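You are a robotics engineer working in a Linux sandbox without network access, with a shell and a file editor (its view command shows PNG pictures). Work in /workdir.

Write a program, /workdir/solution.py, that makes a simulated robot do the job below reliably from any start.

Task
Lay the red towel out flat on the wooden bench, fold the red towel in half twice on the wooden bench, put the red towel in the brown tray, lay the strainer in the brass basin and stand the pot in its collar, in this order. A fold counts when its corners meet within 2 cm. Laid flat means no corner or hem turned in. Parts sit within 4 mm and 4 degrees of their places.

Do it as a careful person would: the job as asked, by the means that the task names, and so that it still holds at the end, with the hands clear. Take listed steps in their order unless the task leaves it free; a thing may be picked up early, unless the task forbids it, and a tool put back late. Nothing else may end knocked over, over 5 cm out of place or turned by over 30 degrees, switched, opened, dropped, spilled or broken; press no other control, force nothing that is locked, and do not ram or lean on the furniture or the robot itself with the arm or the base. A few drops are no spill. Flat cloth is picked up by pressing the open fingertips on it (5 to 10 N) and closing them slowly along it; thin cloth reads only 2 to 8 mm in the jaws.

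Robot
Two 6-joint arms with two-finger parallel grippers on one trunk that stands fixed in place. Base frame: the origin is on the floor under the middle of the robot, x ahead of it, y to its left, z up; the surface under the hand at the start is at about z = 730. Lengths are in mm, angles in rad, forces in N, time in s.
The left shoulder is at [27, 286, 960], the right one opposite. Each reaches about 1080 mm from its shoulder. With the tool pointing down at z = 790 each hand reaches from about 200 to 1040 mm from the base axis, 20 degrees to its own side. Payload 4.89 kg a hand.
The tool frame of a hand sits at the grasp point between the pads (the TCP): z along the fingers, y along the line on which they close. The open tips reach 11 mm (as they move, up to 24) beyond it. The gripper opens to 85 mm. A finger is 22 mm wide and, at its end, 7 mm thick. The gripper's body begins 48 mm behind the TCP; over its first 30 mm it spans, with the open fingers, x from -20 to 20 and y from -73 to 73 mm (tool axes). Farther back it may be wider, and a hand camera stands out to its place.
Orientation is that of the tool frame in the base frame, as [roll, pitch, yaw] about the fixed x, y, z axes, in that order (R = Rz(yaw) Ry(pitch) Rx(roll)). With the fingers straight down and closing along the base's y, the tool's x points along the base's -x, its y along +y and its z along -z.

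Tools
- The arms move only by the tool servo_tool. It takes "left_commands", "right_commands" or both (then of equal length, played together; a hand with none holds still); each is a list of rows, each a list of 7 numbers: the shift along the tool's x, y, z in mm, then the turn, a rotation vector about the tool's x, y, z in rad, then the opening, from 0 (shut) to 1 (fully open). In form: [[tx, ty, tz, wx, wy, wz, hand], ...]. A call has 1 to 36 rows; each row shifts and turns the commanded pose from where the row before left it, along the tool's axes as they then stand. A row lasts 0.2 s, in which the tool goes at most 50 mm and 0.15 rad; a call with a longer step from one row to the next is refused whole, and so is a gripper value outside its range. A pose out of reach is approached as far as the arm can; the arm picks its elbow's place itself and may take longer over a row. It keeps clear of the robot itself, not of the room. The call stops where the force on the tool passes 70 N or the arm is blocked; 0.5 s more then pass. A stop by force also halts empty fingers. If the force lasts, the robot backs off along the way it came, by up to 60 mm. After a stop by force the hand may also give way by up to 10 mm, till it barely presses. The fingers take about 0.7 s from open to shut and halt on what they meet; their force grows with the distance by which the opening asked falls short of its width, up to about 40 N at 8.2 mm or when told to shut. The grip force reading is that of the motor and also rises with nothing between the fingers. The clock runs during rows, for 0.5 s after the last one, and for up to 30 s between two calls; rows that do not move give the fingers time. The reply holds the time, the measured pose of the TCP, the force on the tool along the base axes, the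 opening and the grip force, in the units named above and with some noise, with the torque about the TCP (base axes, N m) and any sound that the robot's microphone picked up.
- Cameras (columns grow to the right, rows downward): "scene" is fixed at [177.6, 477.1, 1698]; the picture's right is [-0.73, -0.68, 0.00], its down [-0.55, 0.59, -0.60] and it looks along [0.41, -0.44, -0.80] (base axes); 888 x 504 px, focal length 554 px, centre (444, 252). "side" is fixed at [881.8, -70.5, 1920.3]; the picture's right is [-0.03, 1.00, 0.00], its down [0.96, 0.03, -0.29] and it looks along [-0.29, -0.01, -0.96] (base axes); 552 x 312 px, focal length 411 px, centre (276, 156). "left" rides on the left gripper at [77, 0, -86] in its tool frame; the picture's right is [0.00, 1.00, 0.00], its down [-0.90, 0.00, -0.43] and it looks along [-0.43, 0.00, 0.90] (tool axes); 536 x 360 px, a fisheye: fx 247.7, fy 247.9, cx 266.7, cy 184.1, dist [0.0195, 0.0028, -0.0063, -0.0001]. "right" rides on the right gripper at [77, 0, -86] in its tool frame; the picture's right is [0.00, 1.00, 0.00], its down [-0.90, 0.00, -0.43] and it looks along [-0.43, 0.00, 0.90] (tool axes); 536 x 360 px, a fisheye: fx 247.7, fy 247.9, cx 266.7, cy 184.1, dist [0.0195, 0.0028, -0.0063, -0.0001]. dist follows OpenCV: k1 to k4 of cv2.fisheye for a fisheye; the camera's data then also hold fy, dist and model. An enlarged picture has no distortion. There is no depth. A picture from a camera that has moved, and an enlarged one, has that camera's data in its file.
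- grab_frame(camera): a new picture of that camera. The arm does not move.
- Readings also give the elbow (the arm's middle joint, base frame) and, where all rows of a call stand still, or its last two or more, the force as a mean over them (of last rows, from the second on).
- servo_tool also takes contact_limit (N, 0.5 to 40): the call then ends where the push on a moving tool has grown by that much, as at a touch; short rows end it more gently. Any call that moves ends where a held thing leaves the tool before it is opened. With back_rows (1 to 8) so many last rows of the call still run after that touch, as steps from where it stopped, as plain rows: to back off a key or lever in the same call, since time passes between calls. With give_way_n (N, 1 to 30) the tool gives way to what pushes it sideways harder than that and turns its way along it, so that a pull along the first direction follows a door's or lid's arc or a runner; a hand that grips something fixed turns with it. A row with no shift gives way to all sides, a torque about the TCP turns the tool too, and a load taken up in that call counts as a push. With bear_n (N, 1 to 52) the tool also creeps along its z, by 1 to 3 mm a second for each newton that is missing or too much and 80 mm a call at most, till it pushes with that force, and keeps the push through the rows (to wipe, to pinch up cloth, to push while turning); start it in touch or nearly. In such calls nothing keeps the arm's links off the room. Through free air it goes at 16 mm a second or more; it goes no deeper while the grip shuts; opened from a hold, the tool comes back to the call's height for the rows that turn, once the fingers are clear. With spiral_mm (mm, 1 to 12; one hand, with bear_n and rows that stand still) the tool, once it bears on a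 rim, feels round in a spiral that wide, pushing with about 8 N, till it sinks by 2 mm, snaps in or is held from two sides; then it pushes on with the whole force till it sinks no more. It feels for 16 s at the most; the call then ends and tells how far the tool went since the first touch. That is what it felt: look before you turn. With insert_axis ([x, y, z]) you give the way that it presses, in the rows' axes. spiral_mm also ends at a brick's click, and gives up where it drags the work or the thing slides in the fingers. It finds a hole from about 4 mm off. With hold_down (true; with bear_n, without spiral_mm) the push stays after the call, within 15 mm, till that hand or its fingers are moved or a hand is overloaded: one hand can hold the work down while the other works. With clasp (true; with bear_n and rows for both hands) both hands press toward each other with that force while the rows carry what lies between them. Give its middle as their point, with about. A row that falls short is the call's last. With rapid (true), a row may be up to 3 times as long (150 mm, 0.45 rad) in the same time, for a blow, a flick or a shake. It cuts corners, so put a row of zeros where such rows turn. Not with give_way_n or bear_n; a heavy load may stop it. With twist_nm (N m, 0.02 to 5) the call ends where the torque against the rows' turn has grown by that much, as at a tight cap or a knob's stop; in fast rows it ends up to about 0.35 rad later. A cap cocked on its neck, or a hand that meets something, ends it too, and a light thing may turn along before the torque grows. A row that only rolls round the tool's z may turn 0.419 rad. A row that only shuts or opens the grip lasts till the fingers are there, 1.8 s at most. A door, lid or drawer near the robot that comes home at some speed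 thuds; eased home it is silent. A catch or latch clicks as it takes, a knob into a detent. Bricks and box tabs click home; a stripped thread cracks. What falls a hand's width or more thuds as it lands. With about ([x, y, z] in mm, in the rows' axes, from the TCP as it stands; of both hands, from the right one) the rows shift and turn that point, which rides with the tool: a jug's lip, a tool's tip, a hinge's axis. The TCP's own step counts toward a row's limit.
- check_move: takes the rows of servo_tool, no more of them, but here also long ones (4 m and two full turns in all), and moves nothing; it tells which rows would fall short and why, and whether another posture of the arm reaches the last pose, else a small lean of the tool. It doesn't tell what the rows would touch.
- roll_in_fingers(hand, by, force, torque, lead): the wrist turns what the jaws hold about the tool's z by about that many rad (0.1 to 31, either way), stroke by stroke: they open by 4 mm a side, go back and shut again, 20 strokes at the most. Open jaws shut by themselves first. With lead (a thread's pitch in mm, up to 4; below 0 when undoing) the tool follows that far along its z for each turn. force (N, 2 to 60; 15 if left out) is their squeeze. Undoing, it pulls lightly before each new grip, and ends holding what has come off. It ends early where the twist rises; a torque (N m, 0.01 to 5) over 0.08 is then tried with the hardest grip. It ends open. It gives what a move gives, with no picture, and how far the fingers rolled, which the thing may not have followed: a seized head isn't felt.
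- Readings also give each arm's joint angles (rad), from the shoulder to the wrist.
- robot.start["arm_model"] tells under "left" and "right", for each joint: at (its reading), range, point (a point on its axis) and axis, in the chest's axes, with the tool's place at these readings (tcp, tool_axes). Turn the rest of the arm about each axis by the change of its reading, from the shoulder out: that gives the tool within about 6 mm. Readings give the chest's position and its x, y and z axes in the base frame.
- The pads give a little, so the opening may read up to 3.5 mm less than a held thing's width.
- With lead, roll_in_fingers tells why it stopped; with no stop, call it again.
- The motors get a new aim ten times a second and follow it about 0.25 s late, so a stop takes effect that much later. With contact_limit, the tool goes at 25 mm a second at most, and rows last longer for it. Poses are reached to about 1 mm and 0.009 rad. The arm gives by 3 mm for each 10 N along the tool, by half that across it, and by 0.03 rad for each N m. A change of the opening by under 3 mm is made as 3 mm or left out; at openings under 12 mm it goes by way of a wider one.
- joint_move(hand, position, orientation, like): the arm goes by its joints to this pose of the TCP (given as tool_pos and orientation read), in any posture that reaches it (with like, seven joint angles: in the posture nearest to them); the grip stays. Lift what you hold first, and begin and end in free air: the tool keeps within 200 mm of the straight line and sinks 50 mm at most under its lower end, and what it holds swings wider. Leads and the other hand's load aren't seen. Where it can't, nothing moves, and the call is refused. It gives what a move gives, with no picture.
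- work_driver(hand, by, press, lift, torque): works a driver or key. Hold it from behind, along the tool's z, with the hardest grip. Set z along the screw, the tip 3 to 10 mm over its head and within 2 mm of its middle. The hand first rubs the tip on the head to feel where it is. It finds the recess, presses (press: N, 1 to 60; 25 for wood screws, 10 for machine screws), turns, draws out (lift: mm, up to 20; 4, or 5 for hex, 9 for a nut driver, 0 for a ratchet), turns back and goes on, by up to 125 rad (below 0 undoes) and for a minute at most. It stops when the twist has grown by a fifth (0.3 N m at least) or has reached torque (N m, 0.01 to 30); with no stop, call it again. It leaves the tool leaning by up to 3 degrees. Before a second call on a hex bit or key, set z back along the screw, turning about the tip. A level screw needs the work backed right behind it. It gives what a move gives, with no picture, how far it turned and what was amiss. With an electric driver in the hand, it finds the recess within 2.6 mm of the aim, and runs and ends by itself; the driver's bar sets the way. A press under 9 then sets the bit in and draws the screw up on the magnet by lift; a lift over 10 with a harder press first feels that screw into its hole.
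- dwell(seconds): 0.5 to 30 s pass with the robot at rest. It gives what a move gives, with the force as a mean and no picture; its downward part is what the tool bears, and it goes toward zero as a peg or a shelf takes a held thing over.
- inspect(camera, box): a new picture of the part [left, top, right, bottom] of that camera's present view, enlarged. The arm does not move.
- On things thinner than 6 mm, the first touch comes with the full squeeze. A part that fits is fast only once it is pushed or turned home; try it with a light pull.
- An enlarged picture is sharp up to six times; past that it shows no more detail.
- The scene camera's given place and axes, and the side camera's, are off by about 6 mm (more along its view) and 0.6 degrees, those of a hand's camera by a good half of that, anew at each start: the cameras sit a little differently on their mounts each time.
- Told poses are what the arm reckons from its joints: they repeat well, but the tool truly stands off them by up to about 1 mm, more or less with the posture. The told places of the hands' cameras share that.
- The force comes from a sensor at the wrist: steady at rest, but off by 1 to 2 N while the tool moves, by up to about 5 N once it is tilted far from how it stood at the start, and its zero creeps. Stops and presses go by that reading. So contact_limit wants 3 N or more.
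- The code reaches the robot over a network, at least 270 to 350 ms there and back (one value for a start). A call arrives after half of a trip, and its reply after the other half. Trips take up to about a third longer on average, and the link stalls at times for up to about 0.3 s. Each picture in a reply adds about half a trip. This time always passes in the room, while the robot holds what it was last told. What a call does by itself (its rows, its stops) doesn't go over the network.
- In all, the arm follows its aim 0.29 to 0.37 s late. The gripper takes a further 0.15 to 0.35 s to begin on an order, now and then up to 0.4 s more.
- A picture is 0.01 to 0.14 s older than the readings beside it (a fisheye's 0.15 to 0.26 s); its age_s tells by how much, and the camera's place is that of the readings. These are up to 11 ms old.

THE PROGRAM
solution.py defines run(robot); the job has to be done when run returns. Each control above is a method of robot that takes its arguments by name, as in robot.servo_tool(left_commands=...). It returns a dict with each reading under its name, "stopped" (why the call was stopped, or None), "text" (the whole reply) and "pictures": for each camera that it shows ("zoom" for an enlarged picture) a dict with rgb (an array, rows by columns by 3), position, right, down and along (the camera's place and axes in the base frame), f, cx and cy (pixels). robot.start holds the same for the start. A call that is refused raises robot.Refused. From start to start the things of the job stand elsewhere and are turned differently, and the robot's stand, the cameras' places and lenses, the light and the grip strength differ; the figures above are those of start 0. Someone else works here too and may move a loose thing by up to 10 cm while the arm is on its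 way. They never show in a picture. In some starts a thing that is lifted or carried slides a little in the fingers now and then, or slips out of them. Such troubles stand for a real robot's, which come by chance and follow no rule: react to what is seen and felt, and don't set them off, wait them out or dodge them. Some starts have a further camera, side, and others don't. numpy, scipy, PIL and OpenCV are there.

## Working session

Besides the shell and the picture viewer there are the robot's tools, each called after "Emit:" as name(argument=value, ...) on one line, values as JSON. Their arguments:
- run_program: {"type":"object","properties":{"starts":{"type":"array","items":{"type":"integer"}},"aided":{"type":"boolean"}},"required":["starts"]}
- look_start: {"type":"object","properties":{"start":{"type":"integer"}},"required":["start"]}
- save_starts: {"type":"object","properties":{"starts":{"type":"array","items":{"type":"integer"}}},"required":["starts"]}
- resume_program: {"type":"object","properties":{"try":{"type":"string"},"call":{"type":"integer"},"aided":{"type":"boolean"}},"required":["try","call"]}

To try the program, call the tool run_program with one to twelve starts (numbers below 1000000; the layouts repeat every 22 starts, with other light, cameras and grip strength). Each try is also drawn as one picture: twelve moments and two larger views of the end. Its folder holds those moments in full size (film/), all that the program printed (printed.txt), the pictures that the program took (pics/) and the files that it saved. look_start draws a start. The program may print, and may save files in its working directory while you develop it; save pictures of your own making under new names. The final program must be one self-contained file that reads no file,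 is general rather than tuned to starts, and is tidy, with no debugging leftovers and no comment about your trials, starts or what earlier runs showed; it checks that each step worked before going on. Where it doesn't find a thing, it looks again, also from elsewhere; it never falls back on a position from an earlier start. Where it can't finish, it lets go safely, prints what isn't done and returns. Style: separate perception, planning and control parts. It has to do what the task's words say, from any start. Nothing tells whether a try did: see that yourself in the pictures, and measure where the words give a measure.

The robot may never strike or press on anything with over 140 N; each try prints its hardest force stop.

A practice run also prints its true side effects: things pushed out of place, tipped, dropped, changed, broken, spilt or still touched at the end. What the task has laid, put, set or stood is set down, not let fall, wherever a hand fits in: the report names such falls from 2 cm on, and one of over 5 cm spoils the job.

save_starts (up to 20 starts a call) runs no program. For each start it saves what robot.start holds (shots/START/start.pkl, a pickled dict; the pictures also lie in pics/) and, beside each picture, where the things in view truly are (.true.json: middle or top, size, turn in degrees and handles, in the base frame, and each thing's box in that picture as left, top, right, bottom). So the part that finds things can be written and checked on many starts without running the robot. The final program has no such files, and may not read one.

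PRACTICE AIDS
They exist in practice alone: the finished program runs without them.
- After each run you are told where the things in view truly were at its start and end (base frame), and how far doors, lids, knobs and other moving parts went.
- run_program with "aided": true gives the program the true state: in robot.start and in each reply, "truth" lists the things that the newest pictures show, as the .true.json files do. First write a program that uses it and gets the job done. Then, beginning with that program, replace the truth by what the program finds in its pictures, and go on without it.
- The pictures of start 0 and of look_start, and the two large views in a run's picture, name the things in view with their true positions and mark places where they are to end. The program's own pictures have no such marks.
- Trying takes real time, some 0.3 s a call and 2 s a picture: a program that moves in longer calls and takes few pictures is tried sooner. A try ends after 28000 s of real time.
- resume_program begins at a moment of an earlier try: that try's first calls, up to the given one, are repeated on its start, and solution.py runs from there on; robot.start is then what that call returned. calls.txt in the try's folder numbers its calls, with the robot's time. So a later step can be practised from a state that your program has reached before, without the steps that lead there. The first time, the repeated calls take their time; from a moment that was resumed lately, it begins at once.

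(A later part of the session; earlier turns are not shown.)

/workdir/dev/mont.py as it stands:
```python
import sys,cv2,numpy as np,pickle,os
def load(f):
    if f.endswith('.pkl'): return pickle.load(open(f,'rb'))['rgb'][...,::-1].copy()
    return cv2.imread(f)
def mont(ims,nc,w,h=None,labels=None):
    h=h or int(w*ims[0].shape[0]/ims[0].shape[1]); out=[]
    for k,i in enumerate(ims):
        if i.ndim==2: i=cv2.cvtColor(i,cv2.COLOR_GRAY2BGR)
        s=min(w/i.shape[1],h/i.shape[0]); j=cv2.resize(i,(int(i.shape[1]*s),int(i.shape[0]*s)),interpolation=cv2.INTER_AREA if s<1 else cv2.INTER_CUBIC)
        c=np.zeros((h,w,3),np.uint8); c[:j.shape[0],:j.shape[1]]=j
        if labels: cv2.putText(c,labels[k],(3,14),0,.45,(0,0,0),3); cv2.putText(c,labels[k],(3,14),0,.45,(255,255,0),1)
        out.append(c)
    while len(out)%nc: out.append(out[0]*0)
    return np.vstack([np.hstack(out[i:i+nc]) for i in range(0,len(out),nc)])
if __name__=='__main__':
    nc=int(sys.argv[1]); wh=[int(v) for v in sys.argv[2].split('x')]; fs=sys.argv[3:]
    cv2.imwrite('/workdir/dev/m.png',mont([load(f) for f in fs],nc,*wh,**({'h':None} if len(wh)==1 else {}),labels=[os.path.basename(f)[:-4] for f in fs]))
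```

```bash
cd /workdir && cat src/40_control.py src/42_eyes.py src/44_scene.py
```

```text
# ---------------------------------------------------------------------------
# Control
# ---------------------------------------------------------------------------

def retry(times, step, recover):
    for remaining in reversed(range(times)):
        try:
            return step()
        except Trouble:
            recover()
            if not remaining:
                raise


class Arms:
    def __init__(self, robot, bench=None):
        self.robot, self.bench = robot, bench
        self.reading = robot.start
        self.aim = {}
        for hand in HANDS:
            xy = np.array(self.reading[hand + '_tool_pos'][:2])
            self.aim[hand] = Pose(xy, 0.0, easy_yaw(hand, xy), gap=min(self.opening(hand), FULL_GAP))

    def opening(self, hand):
        return self.reading[hand + '_finger_gap']

    def holds(self, hand, width):
        self.reading = self.robot.dwell(seconds=1.0)
        return self.opening(hand) > width

    def force(self, hand):
        return np.array(self.reading[hand + '_wrist_force'])

    def pose(self, hand):
        axes = Rotation.from_euler('xyz', self.reading[hand + '_orientation']).as_matrix()
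        tcp = np.array(self.reading[hand + '_tool_pos'])
        pose = self.aim[hand].but(yaw=easy_yaw(hand, tcp[:2])).with_axes(axes)
        return pose.shifted(tcp - pose.tcp())

    def poses(self, hands=HANDS):
        return {hand: self.pose(hand) for hand in hands}

    def waypoints(self, legs):
        way = {hand: [self.pose(hand)] for hand in HANDS if any(hand in leg.goals for leg in legs)}
        for leg in legs:
            goals = {hand: within_reach(hand, goal, self.bench) for hand, goal in leg.goals.items()}
            ends = {hand: (poses[-1], goals.get(hand, poses[-1])) for hand, poses in way.items()}
            count = leg.rows
            for start, goal in ends.values():
                change = goal.vector() - start.vector()
                count = max(count, np.linalg.norm(change[:3]) / leg.step, dist(start.tcp(), goal.tcp()) / max(leg.step, 45),
                            (abs(change[3]) + np.hypot(*change[4:6])) / 0.14)
            count = int(np.ceil(count))
            for hand, (start, goal) in ends.items():
                way[hand] += [start.toward(goal, (k + 1) / count) for k in range(count)]
        return way

    @staticmethod
    def row(start, goal):
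        back = start.axes().T
        turn = Rotation.from_matrix(back @ goal.axes()).as_rotvec()
        opening = 0.0 if goal.squeeze else np.clip(goal.gap / FULL_GAP, 0, 1)
        return [float(v) for v in (*back @ (goal.tcp() - start.tcp()), *turn, opening)]

    def can_go(self, legs):
        rows = {}
        for hand, poses in self.waypoints(legs).items():
            poses = [poses[int(k)] for k in np.linspace(0, len(poses) - 1, 25)]
            rows[hand + '_commands'] = list(map(self.row, poses, poses[1:]))
        return 'every row is in reach' in self.robot.check_move(**rows)['text']

    def go(self, *legs, **options):
        """Play the legs. Returns whether a touch that was asked for ended them."""
        way = self.waypoints([leg if isinstance(leg, Leg) else Leg(leg) for leg in legs])
        for first in range(0, max(map(len, way.values())) - 1, 36):
            part = {hand: poses[first:first + 37] for hand, poses in way.items()}
            rows = {hand + '_commands': list(map(self.row, poses, poses[1:])) for hand, poses in part.items()}
            try:
                self.reading = self.robot.servo_tool(**rows, **options)
            except self.robot.Refused as refusal:
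                raise Trouble(f'a move was refused: {refusal}') from refusal
            stopped = self.reading['stopped']
            short = 'out of reach' in self.reading['text']
            self.aim.update({hand: poses[0 if stopped or short else -1] for hand, poses in part.items()})
            if stopped and 'as much as was asked' in stopped:
                return True
            if short or stopped:
                raise Trouble(stopped or 'a pose was out of reach')
        return False

    def press(self, poses, newtons):
        """Set the fingertips down on the bench; returns the poses that push with that force."""
        free = {hand: self.force(hand)[2] for hand in poses}
        self.go(Leg(alter(poses, h=12), step=30), Leg(alter(poses, h=0.5), step=6))
        return {hand: pose.but(h=self.pose(hand).h + 0.3 * (self.force(hand)[2] - free[hand] - newtons))
                for hand, pose in poses.items()}


class Eyes:
    """The hand cameras. mount holds how far each sits off its told place: a shift, then a turn."""

    def __init__(self, robot, arms):
        self.robot, self.arms = robot, arms
        self.mount = {hand: np.zeros(6) for hand in HANDS}
        self.first = {hand: (robot.start['pictures'][hand], arms.pose(hand)) for hand in HANDS}

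    def finished(self, hand, picture):
        return dict(remounted(picture, self.mount[hand]), clear=clear_of_fingers(picture, self.arms.pose(hand)))

    def shift(self, hand, by):
        """Correct the camera's place by this much in the base frame, as the hand now stands."""
        picture, then = self.first[hand]
        axes = np.array([picture['right'], picture['down'], picture['along']])
        self.mount[hand][:3] += axes @ then.axes() @ self.arms.pose(hand).axes().T @ by

    def frame(self, hand):
        return self.finished(hand, self.robot.grab_frame(camera=hand)['pictures'][hand])

    def close_up(self, hand, points):
        """An enlarged picture that takes in these points."""
        (picture, then), now = self.first[hand], self.arms.pose(hand)
        pixels = project(picture, then.tcp() + (points - now.tcp()) @ now.axes() @ then.axes().T)
        size = np.array(picture['rgb'].shape[1::-1])
        low = np.clip(pixels.min(0), [60, 0], size - [120, 60])
        high = np.clip(pixels.max(0), low + 60, size - [60, 0])
        reply = self.robot.inspect(camera=hand, box=[int(v) for v in (*low, *high)])
        return self.finished(hand, reply['pictures']['zoom'])


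class Scene:
    """Where the bench, the tray and the brass parts were last seen."""

    def __init__(self, arms, eyes):
        self.arms, self.eyes = arms, eyes
        self.bench, self.tray, self.parts = None, None, {}

    def search(self, hand, poses, finders):
        """Look from one pose after another, till each of the finders has found its thing."""
        found = dict.fromkeys(finders)
        for pose in poses:
            self.arms.go({hand: pose})
            picture = self.eyes.frame(hand)
            found = {name: found[name] or finder(picture) for name, finder in finders.items()}
            if all(found.values()):
                return found
        raise Trouble('not in sight: the ' + ', the '.join(name for name in found if not found[name]))

    def over_bench(self, *places):
        return [eye_pose(self.bench.low + place[:2], 400, place[2]) for place in places]

    def find_bench(self):
        poses = [eye_pose(np.array(xy), 480, lean=-0.3) for xy in ((430, 330), (380, 120), (520, 540))]
        self.bench = self.arms.bench = self.search('left', poses, {'bench': find_bench})['bench']

    def find_tray(self):
        poses = self.over_bench((140, 350, 0), (250, 500, 0), (260, 300, -1))
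        self.tray = self.search('right', poses, {'tray': partial(find_tray, bench=self.bench)})['tray']

    def find_towel(self):
        poses = self.over_bench((300, 1020, 0), (300, 760, 0), (520, 950, 0))
        return self.search('left', poses, {'towel': partial(find_towel, bench=self.bench, res=2.0)})['towel']

    def find_parts(self, *parts):
        poses = self.over_bench((380, 350, 0), (470, 330, -1.3), (300, 480, 0), (480, 560, -1.3))
        finders = {part.name: partial(spot_part, bench=self.bench, part=part) for part in parts}
        self.parts.update(self.search('right', poses, finders))

    def survey(self):
        self.find_bench()
        self.find_parts(BASIN, STRAINER, POT)
        self.find_tray()

    def clearance(self, xy):
        return np.min([thing.clearance(xy) for thing in (self.tray, *self.parts.values())], 0)
```

```bash
cd /workdir && cat src/50_towel.py src/70_run.py
```

```text
# ---------------------------------------------------------------------------
# The job: the towel
# ---------------------------------------------------------------------------

class TowelWork:
    """folds: the way in which each fold so far was laid; turns: how often the open towel was laid down anew."""

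    def __init__(self, arms, eyes, scene):
        self.arms, self.eyes, self.scene, self.bench = arms, eyes, scene, scene.bench
        self.spot = self.last_held = work_spot(scene.bench, scene.tray, scene.parts.values())
        self.parked = {hand: Pose(self.spot + [-60, SIDE[hand] * 470], 250) for hand in HANDS}
        self.folds, self.turns, self.at_tray = [], 0, False

    def hand_for(self, xy):
        return 'right' if stretch('left', Pose(xy, 0.0)) > 770 or xy[1] < self.spot[1] - 250 else 'left'

    def look_at(self, xy, yaw=0.0, aside=0.0):
        hand = 'left' if xy[1] > self.spot[1] - 250 else 'right'
        self.arms.go({**self.parked, hand: eye_pose(xy + [0, aside], 2 * abs(aside) or 500, yaw)})
        return find_towel(self.eyes.close_up(hand, circle(xy, 330)), self.bench)

    def look(self):
        towel = self.look_at(self.scene.tray.xy if self.at_tray else self.spot) or self.look_at(self.scene.find_towel().middle)
        for yaw in (0.0, np.pi / 2, -np.pi / 2):
            if towel and not towel.whole:
                towel = self.look_at((towel.outline.min(0) + towel.outline.max(0)) / 2, yaw)
        if not towel:
            raise Trouble('the towel is not in sight')
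        return towel

    def calibrate(self, towel):
        """Seen from one place with the hand turned half round, the towel shifts by twice the camera's error."""
        first, second = (self.look_at(towel.middle, yaw) for yaw in (-np.pi / 2, np.pi / 2))
        if first and second and first.whole and second.whole and dist(first.middle, second.middle) < 36:
            self.eyes.shift('left', np.r_[first.middle - second.middle, 0] / 2)

    def let_go(self, hands):
        self.arms.go(*letting_go(self.arms.poses(hands)))

    def recover(self):
        """Set down whatever is still held, and get the hands off the cloth."""
        arms = self.arms
        poses = {hand: pose for hand, pose in arms.poses().items() if arms.opening(hand) < 15 or pose.h < 40}
        if poses:
            shift = self.spot - np.mean([pose.xy for pose in poses.values()], 0)
            if any(pose.h > 40 for pose in poses.values()):
                over = {hand: pose.but(xy=pose.xy + shift, lean=(0, 0), gap=0.0) for hand, pose in poses.items()}
                arms.go(over, alter(over, h=35))
            self.let_go(poses)

    def take(self, pinches):
        arms = self.arms
        above = {hand: pinch.open(110) for hand, pinch in pinches.items()}
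        arms.go({**self.parked, **above})
        down = arms.press(above, 8)
        arms.go(down, Leg({hand: pinch.shut(down[hand].h) for hand, pinch in pinches.items()}, rows=10),
                {hand: pinch.shut(down[hand].h + 9) for hand, pinch in pinches.items()})
        if any(arms.opening(hand) <= 1.0 for hand in pinches):
            raise Trouble('the cloth was not caught')

    def trail(self, pinch, lift):
        hand = self.hand_for(pinch.xy)
        self.take({hand: pinch})
        self.arms.go({hand: pinch.shut(lift)}, *trail_path(hand, np.minimum(self.spot, self.bench.high - 310)))
        self.last_held, self.at_tray = self.arms.pose(hand).xy, False
        self.let_go([hand])

    def span(self):
        return dist(*(pose.xy for pose in self.arms.poses().values()))

    def spread(self, towel, pinches, slack):
        """Lay the towel down from these two pinches; with slack between them, draw it taut first."""
        arms, plan = self.arms, Spread(pinches, self.spot, towel.middle)
        self.take(plan.pinches)
        arms.go(alter(arms.poses(), h=90))
        if slack:
            arms.go(plan.raised())
            arms.go(plan.stretched(), contact_limit=4)
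        ready, swing_out, land = plan.fling(self.span() - 15 * slack)
        arms.go(*ready)
        arms.go(*swing_out, rapid=True)
        arms.go(*land)
        self.let_go(HANDS)

    def unfold(self, towel):
        tips = [tip for tip in towel.tips if self.scene.clearance(tip.xy) > 45 and not too_far(self.hand_for(tip.xy), tip.xy)]
        if len(tips) < 2:
            return self.trail(fetching(towel, self.scene), 430)
        hem, ends = best_hem(towel, tips), far_ends(tips)
        if hem or dist(ends[0].xy, ends[1].xy) > DIAGONAL:
            return self.spread(towel, [Pinch(tip.xy, tip.inward) for tip in hem or ends], slack=True)
        tip = max(tips, key=lambda tip: dist(tip.xy, self.last_held) + 150 * max(0, tip.cornerness - 0.15))
        return self.trail(Pinch(tip.xy, tip.inward).turned(0.0), 120)

    def stroke(self, strokes):
        """Make those of the strokes for which there is room."""
        strokes = [stroke for stroke in strokes if self.scene.clearance(stroke.ends()).min() > 35]
        for hand in HANDS:
            legs = [leg for stroke in strokes if self.hand_for(stroke.stand) == hand for leg in stroke.legs(hand)]
            if legs:
                self.arms.go({**self.parked, **alter(legs[0].goals, h=100)}, *legs)

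    def smooth(self, strokes):
        self.stroke(strokes)
        sheet = read_sheet(self.look())
        if not sheet:
            raise Trouble('the towel lies open no more')
        return sheet

    def sweep(self, sheet):
        """Sweep out the flaps on top for as long as that helps."""
        for margin in (18, 26, 18, 26):
            before, flaps = sheet, sheet.flaps_on_top()[:5]
            if flaps:
                sheet = self.smooth([sweeping(flap.xy - flap.outward * (max(flap.depth, 22) + margin), flap.outward)
                                     for flap in flaps])
            if before.missing - sheet.missing <= 0.3 * sum(flap.depth for flap in flaps):
                break
        return sheet

    def curls(self, towel, height):
        """A stroke for each corner that stands higher than this."""
        views = [self.look_at(towel.middle, aside=aside) for aside in (200, -200)]
        if not all(views):
            raise Trouble('the towel is not where it was')
        standing = corner_heights(*views) > height
        return list(map(uncurling, towel.corners()[standing], towel.diagonals()[standing]))

    def flatten(self, sheet):
        """Smooth the open towel. Returns it as it then lies, and whether that is flat and in place for folding."""
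        sheet, leeway = self.sweep(sheet), min(self.turns, 5)
        if sheet.worst > 24 or abs(sheet.axes[1][1]) < 0.95 or dist(sheet.towel.middle, self.spot) > 70:
            return sheet, False
        curls = self.curls(sheet.towel, 11)
        for _ in range(2):
            if curls:
                sheet = self.smooth(curls)
                curls = self.curls(sheet.towel, 14 + leeway)
        return sheet, not curls and sheet.worst < 10 + leeway

    def fold(self, towel):
        arms = self.arms
        for plan in ways_to_fold(towel, len(self.folds) + 1):
            if arms.can_go([Leg(alter(plan.poses(0), h=110)), Leg(plan.poses(0)), *plan.legs(), *letting_go(plan.ends)]):
                self.take(plan.pinches)
                arms.go(*plan.legs())
                self.let_go(HANDS)
                self.folds.append(plan.way)
                return self.stroke(plan.strokes)
        raise Trouble('the towel lies where it cannot be folded')

    def stow(self, packet):
        arms, scene, plan = self.arms, self.scene, Stowing(packet)
        self.take(plan.pinches)
        arms.go(*plan.carried(scene.tray))
        scene.tray, self.at_tray = find_tray(self.eyes.frame('right'), self.bench) or scene.tray, True
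        arms.go(*plan.laid(scene.tray))
        self.let_go(HANDS)
        arms.go({'left': self.parked['left']})
        scene.find_tray()

    def step(self):
        """Look at the towel and do the next thing that it needs. Returns whether it lies folded in the tray."""
        towel = self.look()
        if self.folds and not is_folded(towel, len(self.folds)):
            self.folds = []
        if len(self.folds) == 2:
            if self.scene.tray.clearance(towel.outline).max() < -6:
                return True
            self.stow(towel)
        elif self.folds:
            self.fold(towel)
        elif sheet := read_sheet(towel):
            sheet, flat = self.flatten(sheet)
            if flat:
                self.fold(sheet.towel)
            else:
                self.turns += 1
                self.spread(sheet.towel, hem_to_turn(sheet), slack=False)
        else:
            self.unfold(towel)
        return False

    def do(self):
        self.calibrate(self.look())
        for _ in range(STEPS):
            try:
                if self.step():
                    return
            except Trouble:
                self.recover()
        raise Trouble('the towel would not go as it should')


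def run(robot):
    arms = Arms(robot)
    eyes = Eyes(robot, arms)
    scene = Scene(arms, eyes)
    scene.survey()
    TowelWork(arms, eyes, scene).do()
    brass = BrassWork(arms, eyes, scene)
    brass.stack(STRAINER)
    brass.stack(POT)
```

```bash
cd /workdir && cat src/24_brass.py src/34_stack.py
```

```text
# ---------------------------------------------------------------------------
# Perception: the brass parts
# ---------------------------------------------------------------------------

@dataclass(frozen=True)
class Part:
    """A round part. profile: radius and height from the foot up; seat and grip: the heights at
    which it bears the next part and to which the fingertips go; upset: its tilt when it has fallen."""
    name: str
    profile: tuple
    seat: float = 0.0
    grip: float = 0.0
    upset: float = 0.0
    foot: tuple = (0.0, 0.0, 0.0)
    lean: tuple = (0.0, 0.0)

    @property
    def height(self):
        return self.profile[-1][1]

    @property
    def radius(self):
        return max(self.profile)[0]

    @property
    def middle(self):
        return self.on_axis(max(self.profile)[1])

    @property
    def xy(self):
        return self.middle[:2]

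    def place(self, points):
        return self.foot + points @ swing(self.lean).T

    def on_axis(self, height):
        return self.place(np.array([0, 0, height]))

    def clearance(self, xy):
        return np.linalg.norm(xy - self.xy, axis=-1) - self.radius

    def put(self, middle, lean):
        part = replace(self, lean=np.array(lean, float))
        return replace(part, foot=part.foot + (middle - part.middle))

    def seated_in(self, base):
        return replace(self, foot=base.on_axis(base.seat), lean=base.lean)

    def rings(self):
        profile = np.vstack([np.linspace(a, b, int(dist(a, b) / 4) + 1, endpoint=False)
                             for a, b in zip(self.profile, self.profile[1:])] + [self.profile[-1]])
        return np.array([circle(np.zeros(2), radius, height - BENCH_Z, 90) for radius, height in profile])

    def surface(self):
        return self.place(np.vstack(self.rings()))


BASIN = Part('basin', ((56.8, 0), (61.5, 6.9), (68.1, 27.3), (69.2, 40)), seat=32)
STRAINER = Part('strainer', ((64, 0), (65.2, 2.8), (28.6, 2.8), (28.6, 18)), seat=3, grip=5, upset=0.35)
POT = Part('pot', ((23.2, 0), (25.2, 16.3), (35.6, 30.3), (39.9, 44.2), (36.5, 58.9), (21, 73.8), (20.7, 88.6),
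                   (26.9, 96)), grip=71, upset=1.5)


def spot_part(picture, bench, part):
    """The part roughly where a picture from above shows it, or None."""
    h = max(part.profile)[1] + 4
    view = Map(picture, bench.low, bench.high, 2.0, h)
    brass = ndimage.binary_fill_holes((view.yellow > view.wood()[2] + 0.25) | (view.rgb[..., 1] > 228))
    score, xy = view.best_match(brass, part.put(np.zeros(3), (0, 0)).clearance)
    return part.put(at_height(xy, h), (0, 0)) if score > 0.55 else None


def upsets(part):
    """The ways in which a part that has fallen about there may lie."""
    h = 3 + part.radius * np.sin(part.upset)
    return [part.put(at_height(part.xy, h), part.upset * way) for way in direction(np.arange(0, 6.2, np.pi / 6))]


def silhouette(part, picture):
    """The part's points that make its outline in a picture: in its own frame, in pixels, and the way out there."""
    rings = part.rings()
    pixels = project(picture, part.place(rings))
    outward = unit(np.roll(pixels, 1, 1) - np.roll(pixels, -1, 1))[..., ::-1] * [1, -1]
    outward *= np.sign((outward * (pixels - pixels.mean(1, keepdims=True))).sum(-1, keepdims=True))
    fine = (pixels - pixels.min((0, 1))) * 980 / np.ptp(pixels, axis=(0, 1)).max() + 10.5
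    body = np.zeros((1000, 1000), np.uint8)
    for band in zip(fine, fine[1:]):
        cv2.fillConvexPoly(body, cv2.convexHull(np.vstack(band).astype(np.int32)), 1)
    column, row = np.moveaxis((fine + 2 * outward).astype(int), -1, 0)
    keep = (body[row, column] == 0) & sees(picture, pixels + 4 * outward) & sees(picture, pixels - 4 * outward)
    return rings[keep], pixels[keep], outward[keep]


def brass_edges(picture, pixels, outward, reach):
    """How far outward of these pixels, within reach, the brass ends, and whether it is seen to end at all."""
    yellow = colour_layers(picture['rgb'])[2]
    yellow = np.clip(yellow - np.percentile(yellow[picture['clear'] > 0], 40), 0.08, 0.45)
    steps = np.arange(-reach - 3, reach + 3.1, 0.5)
    line = (pixels[:, None] + steps[:, None] * outward[:, None]).astype(np.float32)

    def slope(layer, blur):
        return ndimage.gaussian_filter1d(cv2.remap(layer, line, None, cv2.INTER_LINEAR), blur, axis=1, order=1)

    fall = -slope(yellow, 3) * sees(picture, line + 3 * outward[:, None]) * (1 - 0.4 * abs(steps) / steps[-1])
    rough = steps[np.argmax(fall, 1)]
    change = (slope(picture['rgb'].astype(np.float32), 1.5) ** 2).sum(-1) * (abs(steps - rough[:, None]) < 3.1)
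    return (change ** 2 @ steps) / ((change ** 2).sum(1) + 1e-9), fall.max(1) > 0.015


def match_outline(part, picture, reach):
    """Points of the part's outline, the pixels where the brass ends near them, and the way out in mm a pixel."""
    size = dist(picture['position'], part.on_axis(part.height / 2)) / picture['f']
    points, pixels, outward = silhouette(part, picture)
    if len(points) < 20:
        raise Trouble(f'the {part.name} is out of view')
    offset, found = brass_edges(picture, pixels, outward, reach / size)
    return points, pixels + offset[:, None] * outward, size * outward * found[:, None]


@dataclass
class Fit:
    """share: how much of the part's outline the pictures bear out."""
    part: Part
    share: float
    mount: np.ndarray = None


def fit_part(part, pictures, with_mount=False):
    """Move the part till its outline lies on the brass in all pictures; with_mount, the camera on its hand too."""
    leeway = np.array([10, 10, 3, 0.1, 0.1] + with_mount * [3.5, 3.5, 3.5, 0.006, 0.006, 0.006])

    def state(change):
        views = [remounted(picture, change[5:]) for picture in pictures] if with_mount else pictures
        return part.put(part.middle + change[:3], part.lean + change[3:5]), views

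    def misses(change):
        moved, views = state(change)
        return [((project(view, moved.place(points)) - edge) * outward).sum(1)
                for view, (points, edge, outward) in zip(views, matches)]

    def cost(change, outlier):
        return np.r_[outlier * np.arctan(np.concatenate(misses(change)) / outlier), change / leeway]

    change = np.zeros(len(leeway))
    for reach in (14, 14, 7, 3, 2):
        moved, views = state(change)
        matches = [match_outline(moved, view, reach) for view in views]
        change = optimize.least_squares(cost, change, args=(reach / 3,), x_scale=leeway, max_nfev=15).x
    share = min(((abs(miss) < 1) & outward.any(1)).mean() for miss, (_, _, outward) in zip(misses(change), matches))
    return Fit(state(change)[0], share, change[5:])


def still_there(part, picture):
    return match_outline(part, picture, 5)[2].any(1).mean() > 0.4


def fit_collar(strainer, pictures):
    """The strainer shifted to where the bright rim of its collar is; in the basin it has no outline of its own."""
    shifts = np.stack(np.meshgrid(*[np.arange(-8, 8.1, 0.8)] * 3), -1).reshape(-1, 3)
    rings = np.array([circle(np.zeros(2), radius, strainer.height - BENCH_Z, 36) for radius in (24.9, 27.3, 29.7)])
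    ridge = np.zeros(len(shifts))
    for picture in pictures:
        pixels = project(picture, strainer.place(rings)[:, None] + shifts[:, None])
        inner, rim, outer = ndimage.map_coordinates(colour_layers(picture['rgb'])[0], pixels.T[::-1], order=1).T
        ridge += np.clip(rim - np.maximum(inner, outer), 0, 0.25).mean(1)
    return Fit(replace(strainer, foot=strainer.foot + shifts[np.argmax(ridge)]), 4 * ridge.max() / len(pictures))


# ---------------------------------------------------------------------------
# Planning: the brass parts
# ---------------------------------------------------------------------------

def place_of(part, basin):
    strainer = STRAINER.seated_in(basin)
    return strainer if part.name == strainer.name else part.seated_in(strainer)


def in_line(part, others, yaw):
    """By how many mm the other parts reach into a slanting view of this one."""
    line = part.xy + np.outer([-90, 90], direction(yaw))
    return sum(max(0, part.radius + 10 - other.clearance(line).min()) for other in others)


def side_views(part, others, bench):
    """Two poses of the right hand that see the part at a slant, clearly and about square to each other."""
    middle = part.on_axis(part.height / 2)
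    slant = 0.75 + (middle[2] - BENCH_Z) / 350
    poses = [eye_pose(middle[:2], 290 * np.cos(slant), yaw, slant, slant - 0.45).shifted([0, 0, middle[2] - BENCH_Z])
             for yaw in np.arange(-2.2, 0.9, 0.2)]

    def cost(pair):
        unfit = sum(abs(overreach('right', pose)) + (pose.yaw > 0.1 and pose.camera()[1] < bench.low[1] + 200)
                    for pose in pair)
        return 1000 * unfit + sum(in_line(part, others, pose.yaw) for pose in pair) + 60 * np.cos(pair[0].yaw - pair[1].yaw) ** 2

    return min(combinations(poses, 2), key=cost)


def grip_pose(part, others):
    """The open fingers round the part's top, along its axis."""
    yaw = min(np.arange(-1.8, 0.9, 0.2), key=lambda yaw: in_line(part, others, yaw) + 5 * abs(yaw + 0.4))
    x, y, z = part.on_axis(part.grip)
    return Pose(np.array([x, y]), z - BENCH_Z, yaw, part.lean, 80.0)


def carried(part, start, end):
    """Where a held part is once the hand has gone from start to end."""
    turn = end.axes() @ start.axes().T
    return replace(part, foot=end.tcp() + turn @ (part.foot - start.tcp()),
                   lean=start.with_axes(turn @ swing(part.lean) @ TOOL_DOWN).lean)


def pose_to_set(part, pose, goal):
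    """The pose in which the hand that now holds the part would hold it like goal."""
    turned = pose.tipped(np.subtract(goal.lean, part.lean))
    return turned.shifted(goal.foot - carried(part, pose, turned).foot)


def round_about(pose):
    """The pose, then those close round it, for a part that stops on the rim of its place."""
    ways = direction(np.pi / 3 * np.array([0, 3, 1, 4, 2, 5]))
    return [pose, *(pose.shifted(pose.axes()[:, :2] @ (3.5 * way)) for way in ways)]


def way_round(start, goal, radius, others):
    """Places by way of which a load of this radius passes the other parts."""
    line, places = np.linspace(start, goal, 30)[3:-3], []
    for other in others:
        nearest = line[np.argmin(other.clearance(line))]
        lacking = radius + 22 - other.clearance(nearest)
        if lacking > 0:
            places.append(nearest + lacking * unit(nearest - other.xy))
    return places


def righting(pot):
    """The grip across the lip of a pot that lies on its side, then the poses that turn it upright in the air."""
    x, y, z = pot.on_axis(pot.height)
    footward, tilt = unit(pot.lean), np.hypot(*pot.lean)
    plans = []
    for angle, flip, turn in product((0.9, 1.15), (-np.pi, 0, np.pi), np.arange(-3, 3.1, 0.5)):
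        grip = Pose(np.array([x, y]), z - BENCH_Z, heading(footward) + flip, (tilt - angle) * footward, 80.0).backed(-17)
        poses = [pose_to_set(pot, grip, pot.put(at_height(pot.xy, 66), share * pot.lean)) for share in (1, 0.7, 0.35, 0)]
        last, spin = poses[-1], Rotation.from_euler('z', turn).as_matrix()
        plans.append([grip, *poses, last.but(yaw=last.yaw + turn, lean=spin[:2, :2] @ last.lean)])

    def cost(poses):
        unfit = sum(abs(overreach('right', pose)) + (abs(wrist_roll('right', pose)) > 2.85) for pose in poses)
        return 10 * unfit + 0.2 * abs(poses[-1].yaw - poses[-2].yaw) + np.hypot(*poses[-1].lean)

    return min(plans, key=cost)
```

```bash
cd /workdir && cat src/60_brass.py; cat dev/mk.sh dev/rs.sh dev/debug.py dev/e32.py dev/e33.py dev/e31.py dev/ed.py
```

```text
# ---------------------------------------------------------------------------
# The job: the brass parts
# ---------------------------------------------------------------------------

class BrassWork:
    """The right hand does all of this."""

    def __init__(self, arms, eyes, scene):
        self.arms, self.eyes, self.scene, self.parts = arms, eyes, scene, scene.parts

    def pose(self):
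        return self.arms.pose('right')

    def go(self, *poses, step=44.0, rows=1, **options):
        return self.arms.go(*(Leg({'right': pose}, step, rows) for pose in poses), **options)

    def others(self, *parts):
        return [other for other in self.parts.values() if all(other.clearance(part.xy) > 0 for part in parts)]

    def pictures_of(self, part):
        pictures, middle = [], part.on_axis(part.height / 2)
        for pose in side_views(part, self.others(part), self.scene.bench):
            self.go(pose)
            pictures.append(self.eyes.close_up('right', middle + 1.5 * (part.surface() - middle)))
        return pictures

    def measured(self, part, pictures, least=0.4, may_be_upset=False):
        best = fit_part(part, pictures)
        if best.share < least and may_be_upset:
            best = max((fit_part(guess, pictures) for guess in upsets(part)), key=lambda fit: fit.share)
        if best.share < least:
            raise Trouble(f'the {part.name} is not where it was')
        return best.part

    def hover(self, grip):
        """Bring the open hand near this grip and take a picture from there."""
        over = grip.backed(55)
        self.go(over.but(h=max(over.h, 145)), over)
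        return self.eyes.frame('right')

    def calibrate(self):
        strainer = self.parts['strainer']
        pictures = [*self.pictures_of(strainer), self.hover(grip_pose(strainer, self.others(strainer)))]
        self.go(self.pose().but(h=145))
        fit = fit_part(strainer, pictures, with_mount=True)
        if fit.share < 0.5 or np.linalg.norm(fit.mount[:3]) > 20:
            raise Trouble('the strainer is not where it was')
        self.parts['strainer'], self.eyes.mount['right'] = fit.part, fit.mount

    def grip(self, part, pose):
        width = 2 * part.profile[-1][0]
        if self.go(pose, step=5, contact_limit=6):
            raise Trouble(f'the fingers met the {part.name} from above')
        self.go(pose.but(gap=width), pose.but(gap=width, squeeze=True), rows=3)
        if abs(self.arms.opening('right') - width) > 5:
            raise Trouble(f'the {part.name} was not caught')

    def lift(self, part, z):
        """Raise the held part till its foot is at z, and level it. Returns where it then is."""
        start = self.pose()
        goal = replace(part, foot=np.array([*part.foot[:2], z]), lean=np.zeros(2))
        self.go(start.shifted([0, 0, (z - part.foot[2]) / 2]), pose_to_set(part, start, goal), step=20)
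        return carried(part, start, self.pose())

    def carry(self, part, pose, others):
        start = self.pose()
        places = [*way_round(start.xy, pose.xy, part.radius, others), pose.xy]
        self.go(*(start.but(xy=xy) for xy in places), pose, step=25)

    def lower(self, pose):
        if not self.go(pose, step=3, contact_limit=5):
            raise Trouble('there is nothing to set the part on')

    def let_go(self):
        pose = self.pose().but(gap=80.0, squeeze=False)
        self.go(pose.backed(5), rows=4)
        self.go(pose.backed(50), pose.backed(50).but(h=max(pose.h + 50, 145)))

    def stand_up(self, pot):
        grip, *turning = righting(pot)
        self.measured(pot, [self.hover(grip)])
        self.grip(pot, grip)
        self.go(*(pose.but(gap=self.pose().gap, squeeze=True) for pose in turning), step=20)
        self.lower(self.pose().shifted([0, 0, -35]))
        self.let_go()

    def held_above(self, part, z):
        """Lift the part and see how it sits in the fingers. One picture cannot tell a slight lean."""
        seen = self.measured(self.lift(part, z), [self.eyes.frame('right')])
        if np.hypot(*seen.lean) < 0.07:
            seen = seen.put(seen.middle, (0, 0))
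        return self.lift(seen, z) if seen.foot[2] < z - 5 else seen

    def set_into(self, part, base, others):
        depth = base.height - base.seat
        held = self.held_above(part, base.surface()[:, 2].max() + 4 + part.height - part.grip)
        seated = pose_to_set(held, self.pose(), part.seated_in(base))
        self.carry(part, seated.backed(depth + 6), others)
        if not still_there(self.parts['basin'], self.eyes.frame('right')):
            raise Trouble('the basin is not where it was')
        for pose in round_about(seated):
            self.go(pose.backed(depth + 6), step=5)
            self.lower(pose.backed(-7))
            if self.pose().h < seated.h + depth / 2:
                return self.let_go()
            self.go(self.pose().backed(6), step=5)
        raise Trouble(f'the {part.name} would not go into the {base.name}')

    def check_seat(self, part):
        """Look at the part in its place. If it sits askew, grip it again."""
        basin = self.parts['basin']
        pictures = self.pictures_of(basin if part is STRAINER else place_of(part, basin))
        goal = place_of(part, self.measured(basin, pictures, 0.2))
        fit = (fit_collar if part is STRAINER else fit_part)(goal, pictures)
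        if fit.share < 0.2:
            raise Trouble(f'the {part.name} is not seen in its place')
        self.parts[part.name] = fit.part
        if dist(fit.part.foot, goal.foot) > 3.2 or dist(fit.part.lean, goal.lean) > 0.06:
            grip = grip_pose(fit.part, [])
            self.hover(grip)
            self.grip(part, grip)
            raise Trouble(f'the {part.name} sits askew')

    def try_to_stack(self, part):
        self.scene.find_parts(*{BASIN, part, POT})
        if not self.eyes.mount['right'].any():
            self.calibrate()
        pictures = self.pictures_of(self.parts['basin'])
        basin = self.parts['basin'] = self.measured(self.parts['basin'], pictures)
        base = basin if part is STRAINER else fit_collar(place_of(STRAINER, basin), pictures).part
        pictures = self.pictures_of(self.parts[part.name])
        loose = self.measured(self.parts[part.name], pictures, may_be_upset=True)
        if np.hypot(*loose.lean) > 0.8:
            self.stand_up(loose)
            raise Trouble(f'the {part.name} had fallen over')
        grip, others = grip_pose(loose, self.others(loose)), self.others(loose, base)
        loose = self.measured(loose, [*pictures, self.hover(grip)])
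        self.grip(loose, grip)
        taken = self.pose()
        try:
            self.set_into(loose, base, others)
            self.check_seat(part)
        except Trouble:
            if self.pose().squeeze and self.arms.holds('right', 20):
                self.go(self.pose().backed(25), step=10)
                self.carry(part, taken.backed(35), others)
                self.lower(taken.backed(-15))
            raise

    def stack(self, part):
        retry(7, partial(self.try_to_stack, part), self.let_go)


#!/bin/bash
cd /workdir; cat src/*.py "$@" dev/debug.py > solution.py; python3 -m py_compile solution.py
#!/bin/bash
# rs.sh RUN exp.py : build with that run's left mount
cd /workdir
python3 - "$1" > dev/_m.py <<'PY'
import sys,glob,pickle
print('MOUNT =', pickle.load(open(sorted(glob.glob(f'/workdir/runs/{sys.argv[1]}/p*.pkl'))[-1],'rb'))['truth']['mount']['left'][:3].round(2).tolist())
PY
shift; dev/mk.sh dev/_m.py dev/setup.py "$@"

# ---- development hooks ----
import pickle, time
class Spy:
    def __init__(s, robot):
        s.r = robot; s.start = robot.start; s.Refused = robot.Refused; s.n = 0; s.truth = {}; s.state = robot.start; s.tag = ''; s.log = open('log.txt', 'w'); s.t0 = time.time(); s.note(robot.start)
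        for cam in ('left', 'right', 'scene'):
            if cam not in s.start.setdefault('pictures', {}):
                o = robot.grab_frame(camera=cam); s.start['pictures'].update(o['pictures'])
                for t in o.get('truth') or []: s.truth[t['name']] = t
        if 'left_tool_pos' not in s.start:
            o = robot.dwell(seconds=.5); s.start.update({k: v for k, v in o.items() if k != 'pictures'})
    def note(s, o):
        for t in o.get('truth') or []: s.truth[t['name']] = t
        if 'left_tool_pos' in o: s.state = o
        for k, p in (o.get('pictures') or {}).items():
            if o is s.start: break
            s.n += 1
            pickle.dump(dict(p, truth=dict(s.truth), state={k: v for k, v in s.state.items() if k not in ('pictures', 'truth')}), open(f'p{s.n:03d}_{s.tag}.pkl', 'wb'))
            t = s.truth.get('red towel', {})
            s.say(f'pic {s.n} {s.tag}', np.array(t.get('own_corners', []), int).tolist(), t.get('lies_open'), t.get('top_z'))
        return o
    def say(s, *a): print(*a, file=s.log, flush=True)
    def __getattr__(s, name):
        def call(**k):
            o = s.note(getattr(s.r, name)(**k))
            if name == 'servo_tool':
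                ex = ' | '.join(l[:260] for l in o['text'].split('\n') if not l.startswith(('left_', 'right_', 'time', 'chest', 'left joints', 'right joints', 'truth')))
                s.say(f"  [{time.time()-s.t0:.0f}] t={o['time']}", *[f"{h[0]} {np.round(np.array(o[h+'_tool_pos'])-[0,0,730],1).tolist()} F{o[h+'_wrist_force']} g{o[h+'_finger_gap']}" for h in HANDS if h+'_commands' in k], ex)
            if name == 'servo_tool' and 'reach' in o['text']: s.say('   joints', o['left_joint angles'], o['right_joint angles'])
            if name == 'check_move': s.say('check', o['text'][:400].replace('\n', ' | '))
            return o
        return call
_run = run
def run(robot):
    global SPY
    SPY = Spy(robot)
    try: _run(SPY)
    except Exception as e:
        import traceback; SPY.say(traceback.format_exc()); print('EXC', repr(e)[:150])
def corners(): return np.array(SPY.truth['red towel']['own_corners'])
def pic(cam, box=None, tag=''):
    SPY.tag = tag
    o = SPY.grab_frame(camera=cam) if box is None else SPY.inspect(camera=cam, box=[int(v) for v in box])
    return next(iter(o['pictures'].values()))
def _tagged(cls, names):
    for n in names:
        def mk(f, n):
            def g(self, *a, **k):
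                SPY.tag = n; SPY.say('==', n)
                try: return f(self, *a, **k)
                except Trouble as e: SPY.tag = n+'X'; SPY.say('!!', n, e); raise
            return g
        if hasattr(cls, n): setattr(cls, n, mk(getattr(cls, n), n))
_tagged(TowelWork, ['trail', 'spread', 'stroke', 'curls', 'fold', 'stow'])

_tagged(BrassWork, ['try_to_stack', 'calibrate', 'grip', 'set_into', 'check_seat', 'stand_up'])
_tagged(Scene, ['find_bench', 'find_tray', 'find_parts'])
_NAMES = {'basin': 'brass basin', 'strainer': 'brass strainer', 'pot': 'brass water pot'}
def _fit(f):
    def g(part, pictures, **k):
        r = f(part, pictures, **k); q = r.part; t = SPY.truth.get(_NAMES[q.name]); c = q.on_axis(q.height/2)
        SPY.say('fit', q.name, len(pictures), c.round(1), 'lean', np.degrees(q.lean).round(1), 'dfoot', (q.foot-part.foot).round(1), 'share %.2f' % r.share, t and ((c-t['centre']).round(1).tolist(), t['tilt']))
        return r
    return g
fit_part, fit_collar = _fit(fit_part), _fit(fit_collar)

_ei = Eyes.__init__
def _eyes_init(self, *a): _ei(self, *a); SPY.truth['mount'] = self.mount
Eyes.__init__ = _eyes_init
_tagged(TowelWork, ['calibrate', 'recover'])
def _bench(f):
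    def g(self):
        f(self); b = self.bench
        SPY.truth.setdefault('wooden bench', {'top': [*(b.low + b.high) / 2, 730]})
    return g
Scene.find_bench = _bench(Scene.find_bench)

def _logged(name, show):
    f = globals()[name]
    def g(*a, **k):
        r = f(*a, **k); SPY.say('--', name, show(r, *a)); return r
    globals()[name] = g
_logged('corner_heights', lambda r, *a: r.round().ravel())
_logged('is_folded', lambda r, t, n: (n, r, np.ptp(t.outline @ t.axes().T, axis=0).round(), round(t.share, 3), round(Checks(t, 1).disorder(), 3)))
_logged('read_sheet', lambda r, t: (round(t.share, 2), r and [(int(f.depth), int(np.degrees(heading(f.outward))), 'T' * any(f is g for g in r.flaps_on_top())) for f in r.flaps]))
STEPS = 12
def run(robot):
    arms = Arms(robot); eyes = Eyes(robot, arms); scene = Scene(arms, eyes); scene.survey()
    TowelWork(arms, eyes, scene).do()
def st(tag, c, r=90): sc([*c[:2], 740], r, tag); K = corners(); print(tag, K[1].astype(int), (K[[0, 3, 2]] - K[1]).astype(int).tolist())
def run(robot):
    w = setup(robot, MOUNT); a = w.arms; t = w.look(); Stowing.AWAY = AWAY
    tray = w.scene.tray; plan = Stowing(t); w.take(plan.pinches); print([a.opening(h) for h in HANDS]); st('took', t.middle, 150)
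    a.go(*plan.carried(tray)); st('hang', tray.xy, 200)
    a.go(*plan.laid(tray)); w.let_go(HANDS); w.at_tray = True; a.go({'left': w.parked['left']}); t = w.look(); st('end', tray.xy, 150); print(is_folded(t, 2))
def rel():
    K = corners(); b = K[np.argmin(K[:, 2])]; return (K[np.argsort(K[:, 2])] - [b[0], b[1], 730]).astype(int).tolist()
def run(robot):
    w = setup(robot, MOUNT); a = w.arms; t = w.look(); s = read_sheet(t); K = corners(); k = int(np.argmax(K[:, 2]))
    print('start', corners().astype(int).tolist())
    c = min(s.corners().reshape(4, 2), key=lambda c: dist(c, K[k, :2])); o = -unit(np.sign(s.axes @ (t.middle - c)) @ s.axes)
    for dy in (200, -200):
        a.go({'left': eye_pose(t.middle + [0, dy], 420)}); w.eyes.close_up('left', circle(t.middle, 290))
    w.smooth([uncurling(c, o)]); t = w.look(); s = read_sheet(t); print('uncurl', corners().astype(int).tolist(), SPY.truth['red towel']['top_z'])
    plan = ways_to_fold(s.corners(), 1, 1)[0]
    w.take(plan.pinches); print([a.opening(h) for h in HANDS], corners().astype(int).tolist())
    a.go(*plan.legs()); w.let_go(HANDS); w.look(); print('fold1', corners().astype(int).tolist())
    w.smooth(list(map(sweeping, plan.curls))); t = w.look(); print('swept', corners().astype(int).tolist())
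    plan = ways_to_fold(t.corners(), 0, 2)[0]
    w.take(plan.pinches); print([a.opening(h) for h in HANDS], corners().astype(int).tolist())
    a.go(*plan.legs()); w.let_go(HANDS); w.look(); print('fold2', corners().astype(int).tolist())
    w.smooth(list(map(sweeping, plan.curls))); w.look(); print('swept', corners().astype(int).tolist(), rel())
def sub(f, a, b):
    f = '/workdir/src/' + f
    s = open(f).read(); assert s.count(a) == 1, (f, a, s.count(a)); open(f, 'w').write(s.replace(a, b))
def between(f, a, b, new):
    f = '/workdir/src/' + f
    s = open(f).read(); assert s.count(a) == 1, (f, a, s.count(a)); i = s.index(a); j = s.index(b, i + 1) if b else len(s); open(f, 'w').write(s[:i] + new + s[j:])
```

```bash
cd /workdir && cat dev/tl.py dev/fl.py dev/show.py dev/raw.py dev/calls.sh; ls dev; ls runs | tail -30; ls runs/048_start132 | head -80
```

```text
import sys,re,glob
for d in sys.argv[1:]:
    out=[]; n=0
    for l in open(d+'/log.txt'):
        l=l.strip()
        if l.startswith('pic '): n=l.split()[1]
        elif l.startswith('== ') and not l.startswith(('== find','== cal','== recover','== curls')): out.append(l[3:].upper()[:4])
        elif l.startswith('!! '): out.append('<<'+l[3:60]+'>>')
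        elif l.startswith('-- read_sheet'):
            s,f=eval(l[14:].replace('np.float64','float')); out.append(f'p{n}:{int(s*100)}'+('' if f is None else '['+' '.join(f"{a}{'FLNR'[int((b+45)%360//90)] if abs((b+45)%90-45)<22 else ['fl','nl','nr','fr'][int(b%360//90)]}{'' if c else '_'}" for a,b,c in f[:4])+']'))
        elif l.startswith('-- corner_h'): out.append('H'+','.join(re.findall(r'\d+',l)))
        elif l.startswith('-- is_folded'): out.append(f'p{n}:'+re.sub(r'np\.\w+\(|array\(|[()]|np\.| ','',l[13:]))
    print(d[5:],' '.join(out)); print()
import sys,re,glob,numpy as np
from itertools import combinations
for d in sys.argv[1:]:
    K=None; flat=None
    for l in open(d+'/log.txt'):
        if l.startswith('pic '):
            m=re.search(r'\[\[.*\]\]',l); n=l.split()[1]; rest=l[m.end():].split() if m else ''
            if m: K=np.array(eval(m.group(0)))
        if l.startswith('-- corner_h'): flat=K; fr=rest
        if l.startswith('-- is_folded'):
            t=int(l[14]); ok='True' in l
            if t==1:
                mv=np.linalg.norm((K-flat)[:,:2],axis=1)>150; far=flat[:,0]>flat[:,0].mean()
                idx=[np.flatnonzero(m) for m in (~mv&far, mv&far, mv&~far, ~mv&~far)]
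                if min(map(len,idx))==0: print(d[5:],n,'odd',K.tolist()); continue
                idx=[i[0] for i in idx]; u=flat[idx[0]]-flat[idx[1]]+flat[idx[3]]-flat[idx[2]]; u=u[:2]/np.linalg.norm(u[:2]); v=np.array([u[1],-u[0]])*np.sign(u[1])
                R=np.array([[*v,0],[*u,0],[0,0,1]]); Q=K[idx]@R.T
                print(d[14:],'p'+n,ok,'flat',fr,(flat[idx,2]-730).tolist(),'dir',int(np.sign(u[1])),'L1=K%d'%idx[0],'far',(Q[1]-Q[0]).round().astype(int).tolist(),'near',(Q[2]-Q[3]).round().astype(int).tolist(),'basemove',((K-flat)[idx][[0,3]]@R.T)[:,:2].round().astype(int).tolist())
            else:
                Q=K[idx]@R.T
                print('      p'+n,ok,(Q[1:]-Q[0]).round().astype(int).tolist(),'planar %.0f 3d %.0f'%(max(np.linalg.norm((a-b)[:2]) for a,b in combinations(K,2)),max(np.linalg.norm(a-b) for a,b in combinations(K,2))))
import sys,glob,os,pickle
for f in sorted(glob.glob('/workdir/src/*.py')): exec(open(f).read())
sys.path.insert(0,'/workdir/dev')
from mont import mont
def load(f):
    p=pickle.load(open(f,'rb')); T=p['truth']; b=np.array(T['wooden bench']['top'][:2])
    if 'mount' in T: p=remounted(p,T['mount']['left'])
    return p,T,Bench(b-BENCH_SIZE/2,b+BENCH_SIZE/2)
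def draw(f, half=int(os.environ.get("HALF",270)), extra=None):
    p,T,bench=load(f); t=find_towel(p,bench)
    im=t.view.rgb[...,::-1].copy(); px=lambda q: tuple(int(round(v)) for v in (np.array(q[:2])-t.view.low)[::-1])
    cv2.polylines(im,[np.round((t.outline-t.view.low)[:,::-1]).astype(np.int32)],True,(255,255,0),1)
    tw=T.get('red towel',{})
    for i,k in enumerate(tw.get('own_corners',[])): cv2.circle(im,px(k),7,(255,0,0) if i%2 else (255,0,255),2)
    for k in (t.tips if t.share<.72 else []):
        cv2.circle(im,px(k.xy),3,(0,255,0),-1); cv2.putText(im,f'{k.hems[0]*10:.0f},{k.hems[1]*10:.0f}'.replace('-0','0'),px(k.xy-k.inward*22+[6,-16]),0,.6,(0,0,0),2)
    sh=read_sheet(t)
    if sh:
        for fl in sh.flaps: cv2.arrowedLine(im,px(fl.xy-fl.outward*(fl.depth+14)),px(fl.xy+fl.outward*fl.depth),(255,255,255),2); cv2.putText(im,f'{fl.depth:.0f}',px(fl.xy+fl.outward*(fl.depth+14)+[6,-10]),0,.7,(255,0,0),2)
    if extra: extra(im,px,t,bench)
    c=px((t.outline.min(0)+t.outline.max(0))/2)
    return cv2.getRectSubPix(im,(2*half,int(1.7*half)),c), f"{f.split('/')[-2][4:]} {os.path.basename(f)[1:-4]} a{t.share*100:.0f} o{tw.get('lies_open')} z{tw.get('top_z',730)-730:.0f}"
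if __name__=='__main__':
    r=[draw(f) for f in sys.argv[3:]]
    cv2.imwrite('/workdir/dev/m.png',mont([x[0] for x in r],int(sys.argv[1]),int(sys.argv[2]),labels=[x[1] for x in r]))
import sys,pickle,cv2,os
sys.path.insert(0,'/workdir/dev')
from mont import mont
fs=sys.argv[3:]
cv2.imwrite('/workdir/dev/m.png',mont([pickle.load(open(f,'rb'))['rgb'][...,::-1].copy() for f in fs],int(sys.argv[1]),int(sys.argv[2]),labels=[f.split('/')[-2][:3]+f.split('/')[-2][9:]+' '+os.path.basename(f)[1:-4] for f in fs]))
#!/bin/bash
# picture number -> call number
for d in "$@"; do echo -n "$d: "; paste -d= <(ls /workdir/runs/$d/p*.pkl | xargs -n1 basename | sed 's/.pkl//;s/^p0*//') <(grep -E 'inspect|grab_frame' /workdir/runs/$d/calls.txt | awk '{print $1}') | tr '\n' ' '; echo; done
_m.py
_o.py
base.py
bl.sh
calls.sh
debug.py
e1.py
e10.py
e11.py
e12.py
e13.py
e14.py
e15.py
e16.py
e17.py
e18.py
e19.py
e2.py
e20.py
e21.py
e22.py
e23.py
e24.py
e25.py
e26.py
e27.py
e28.py
e29.py
e3.py
e30.py
e31.py
e32.py
e33.py
e4.py
e5.py
e6.py
e7.py
e8.py
e9.py
ed.py
fl.py
last.sh
lib.py
lib2.py
m.png
m1.png
m2.png
mk.sh
mont.py
prof.py
raw.py
rs.sh
seg0.py
setup.py
show.py
summ.py
summ2.py
t_br0.py
t_br1.py
t_br2.py
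t_br3.py
t_br4.py
t_br5.py
t_c1.py
t_c2.py
t_c3.py
t_corn.py
t_lat.py
t_scene.py
t_sheet.py
tl.py
vis.py
037_start125
037_start129
038_start117
039_start117
040_start120
041_start129
042_start129
043_start5
044_start111
045_start111
046_start111
047_start129
048_start132
048_start133
048_start134
048_start135
048_start136
048_start137
048_start138
048_start139
048_start140
048_start141
048_start142
048_start143
049_start132
050_start140
051_start132
052_start132
053_start132
054_start132
calls.txt
film
film.png
log.txt
p001_find_bench.pkl
p002_find_parts.pkl
p003_find_tray.pkl
p004_find_tray.pkl
p005_calibrate.pkl
p006_calibrate.pkl
p007_calibrate.pkl
p008_trail.pkl
p009_trail.pkl
p010_spread.pkl
p011_spread.pkl
p012_stroke.pkl
p013_spread.pkl
p014_stroke.pkl
p015_curls.pkl
p016_curls.pkl
p017_stroke.pkl
p018_stroke.pkl
p019_stow.pkl
p020_find_tray.pkl
p021_find_tray.pkl
p022_recover.pkl
p023_recover.pkl
p024_trail.pkl
p025_spread.pkl
pics
printed.txt
solution.py
```

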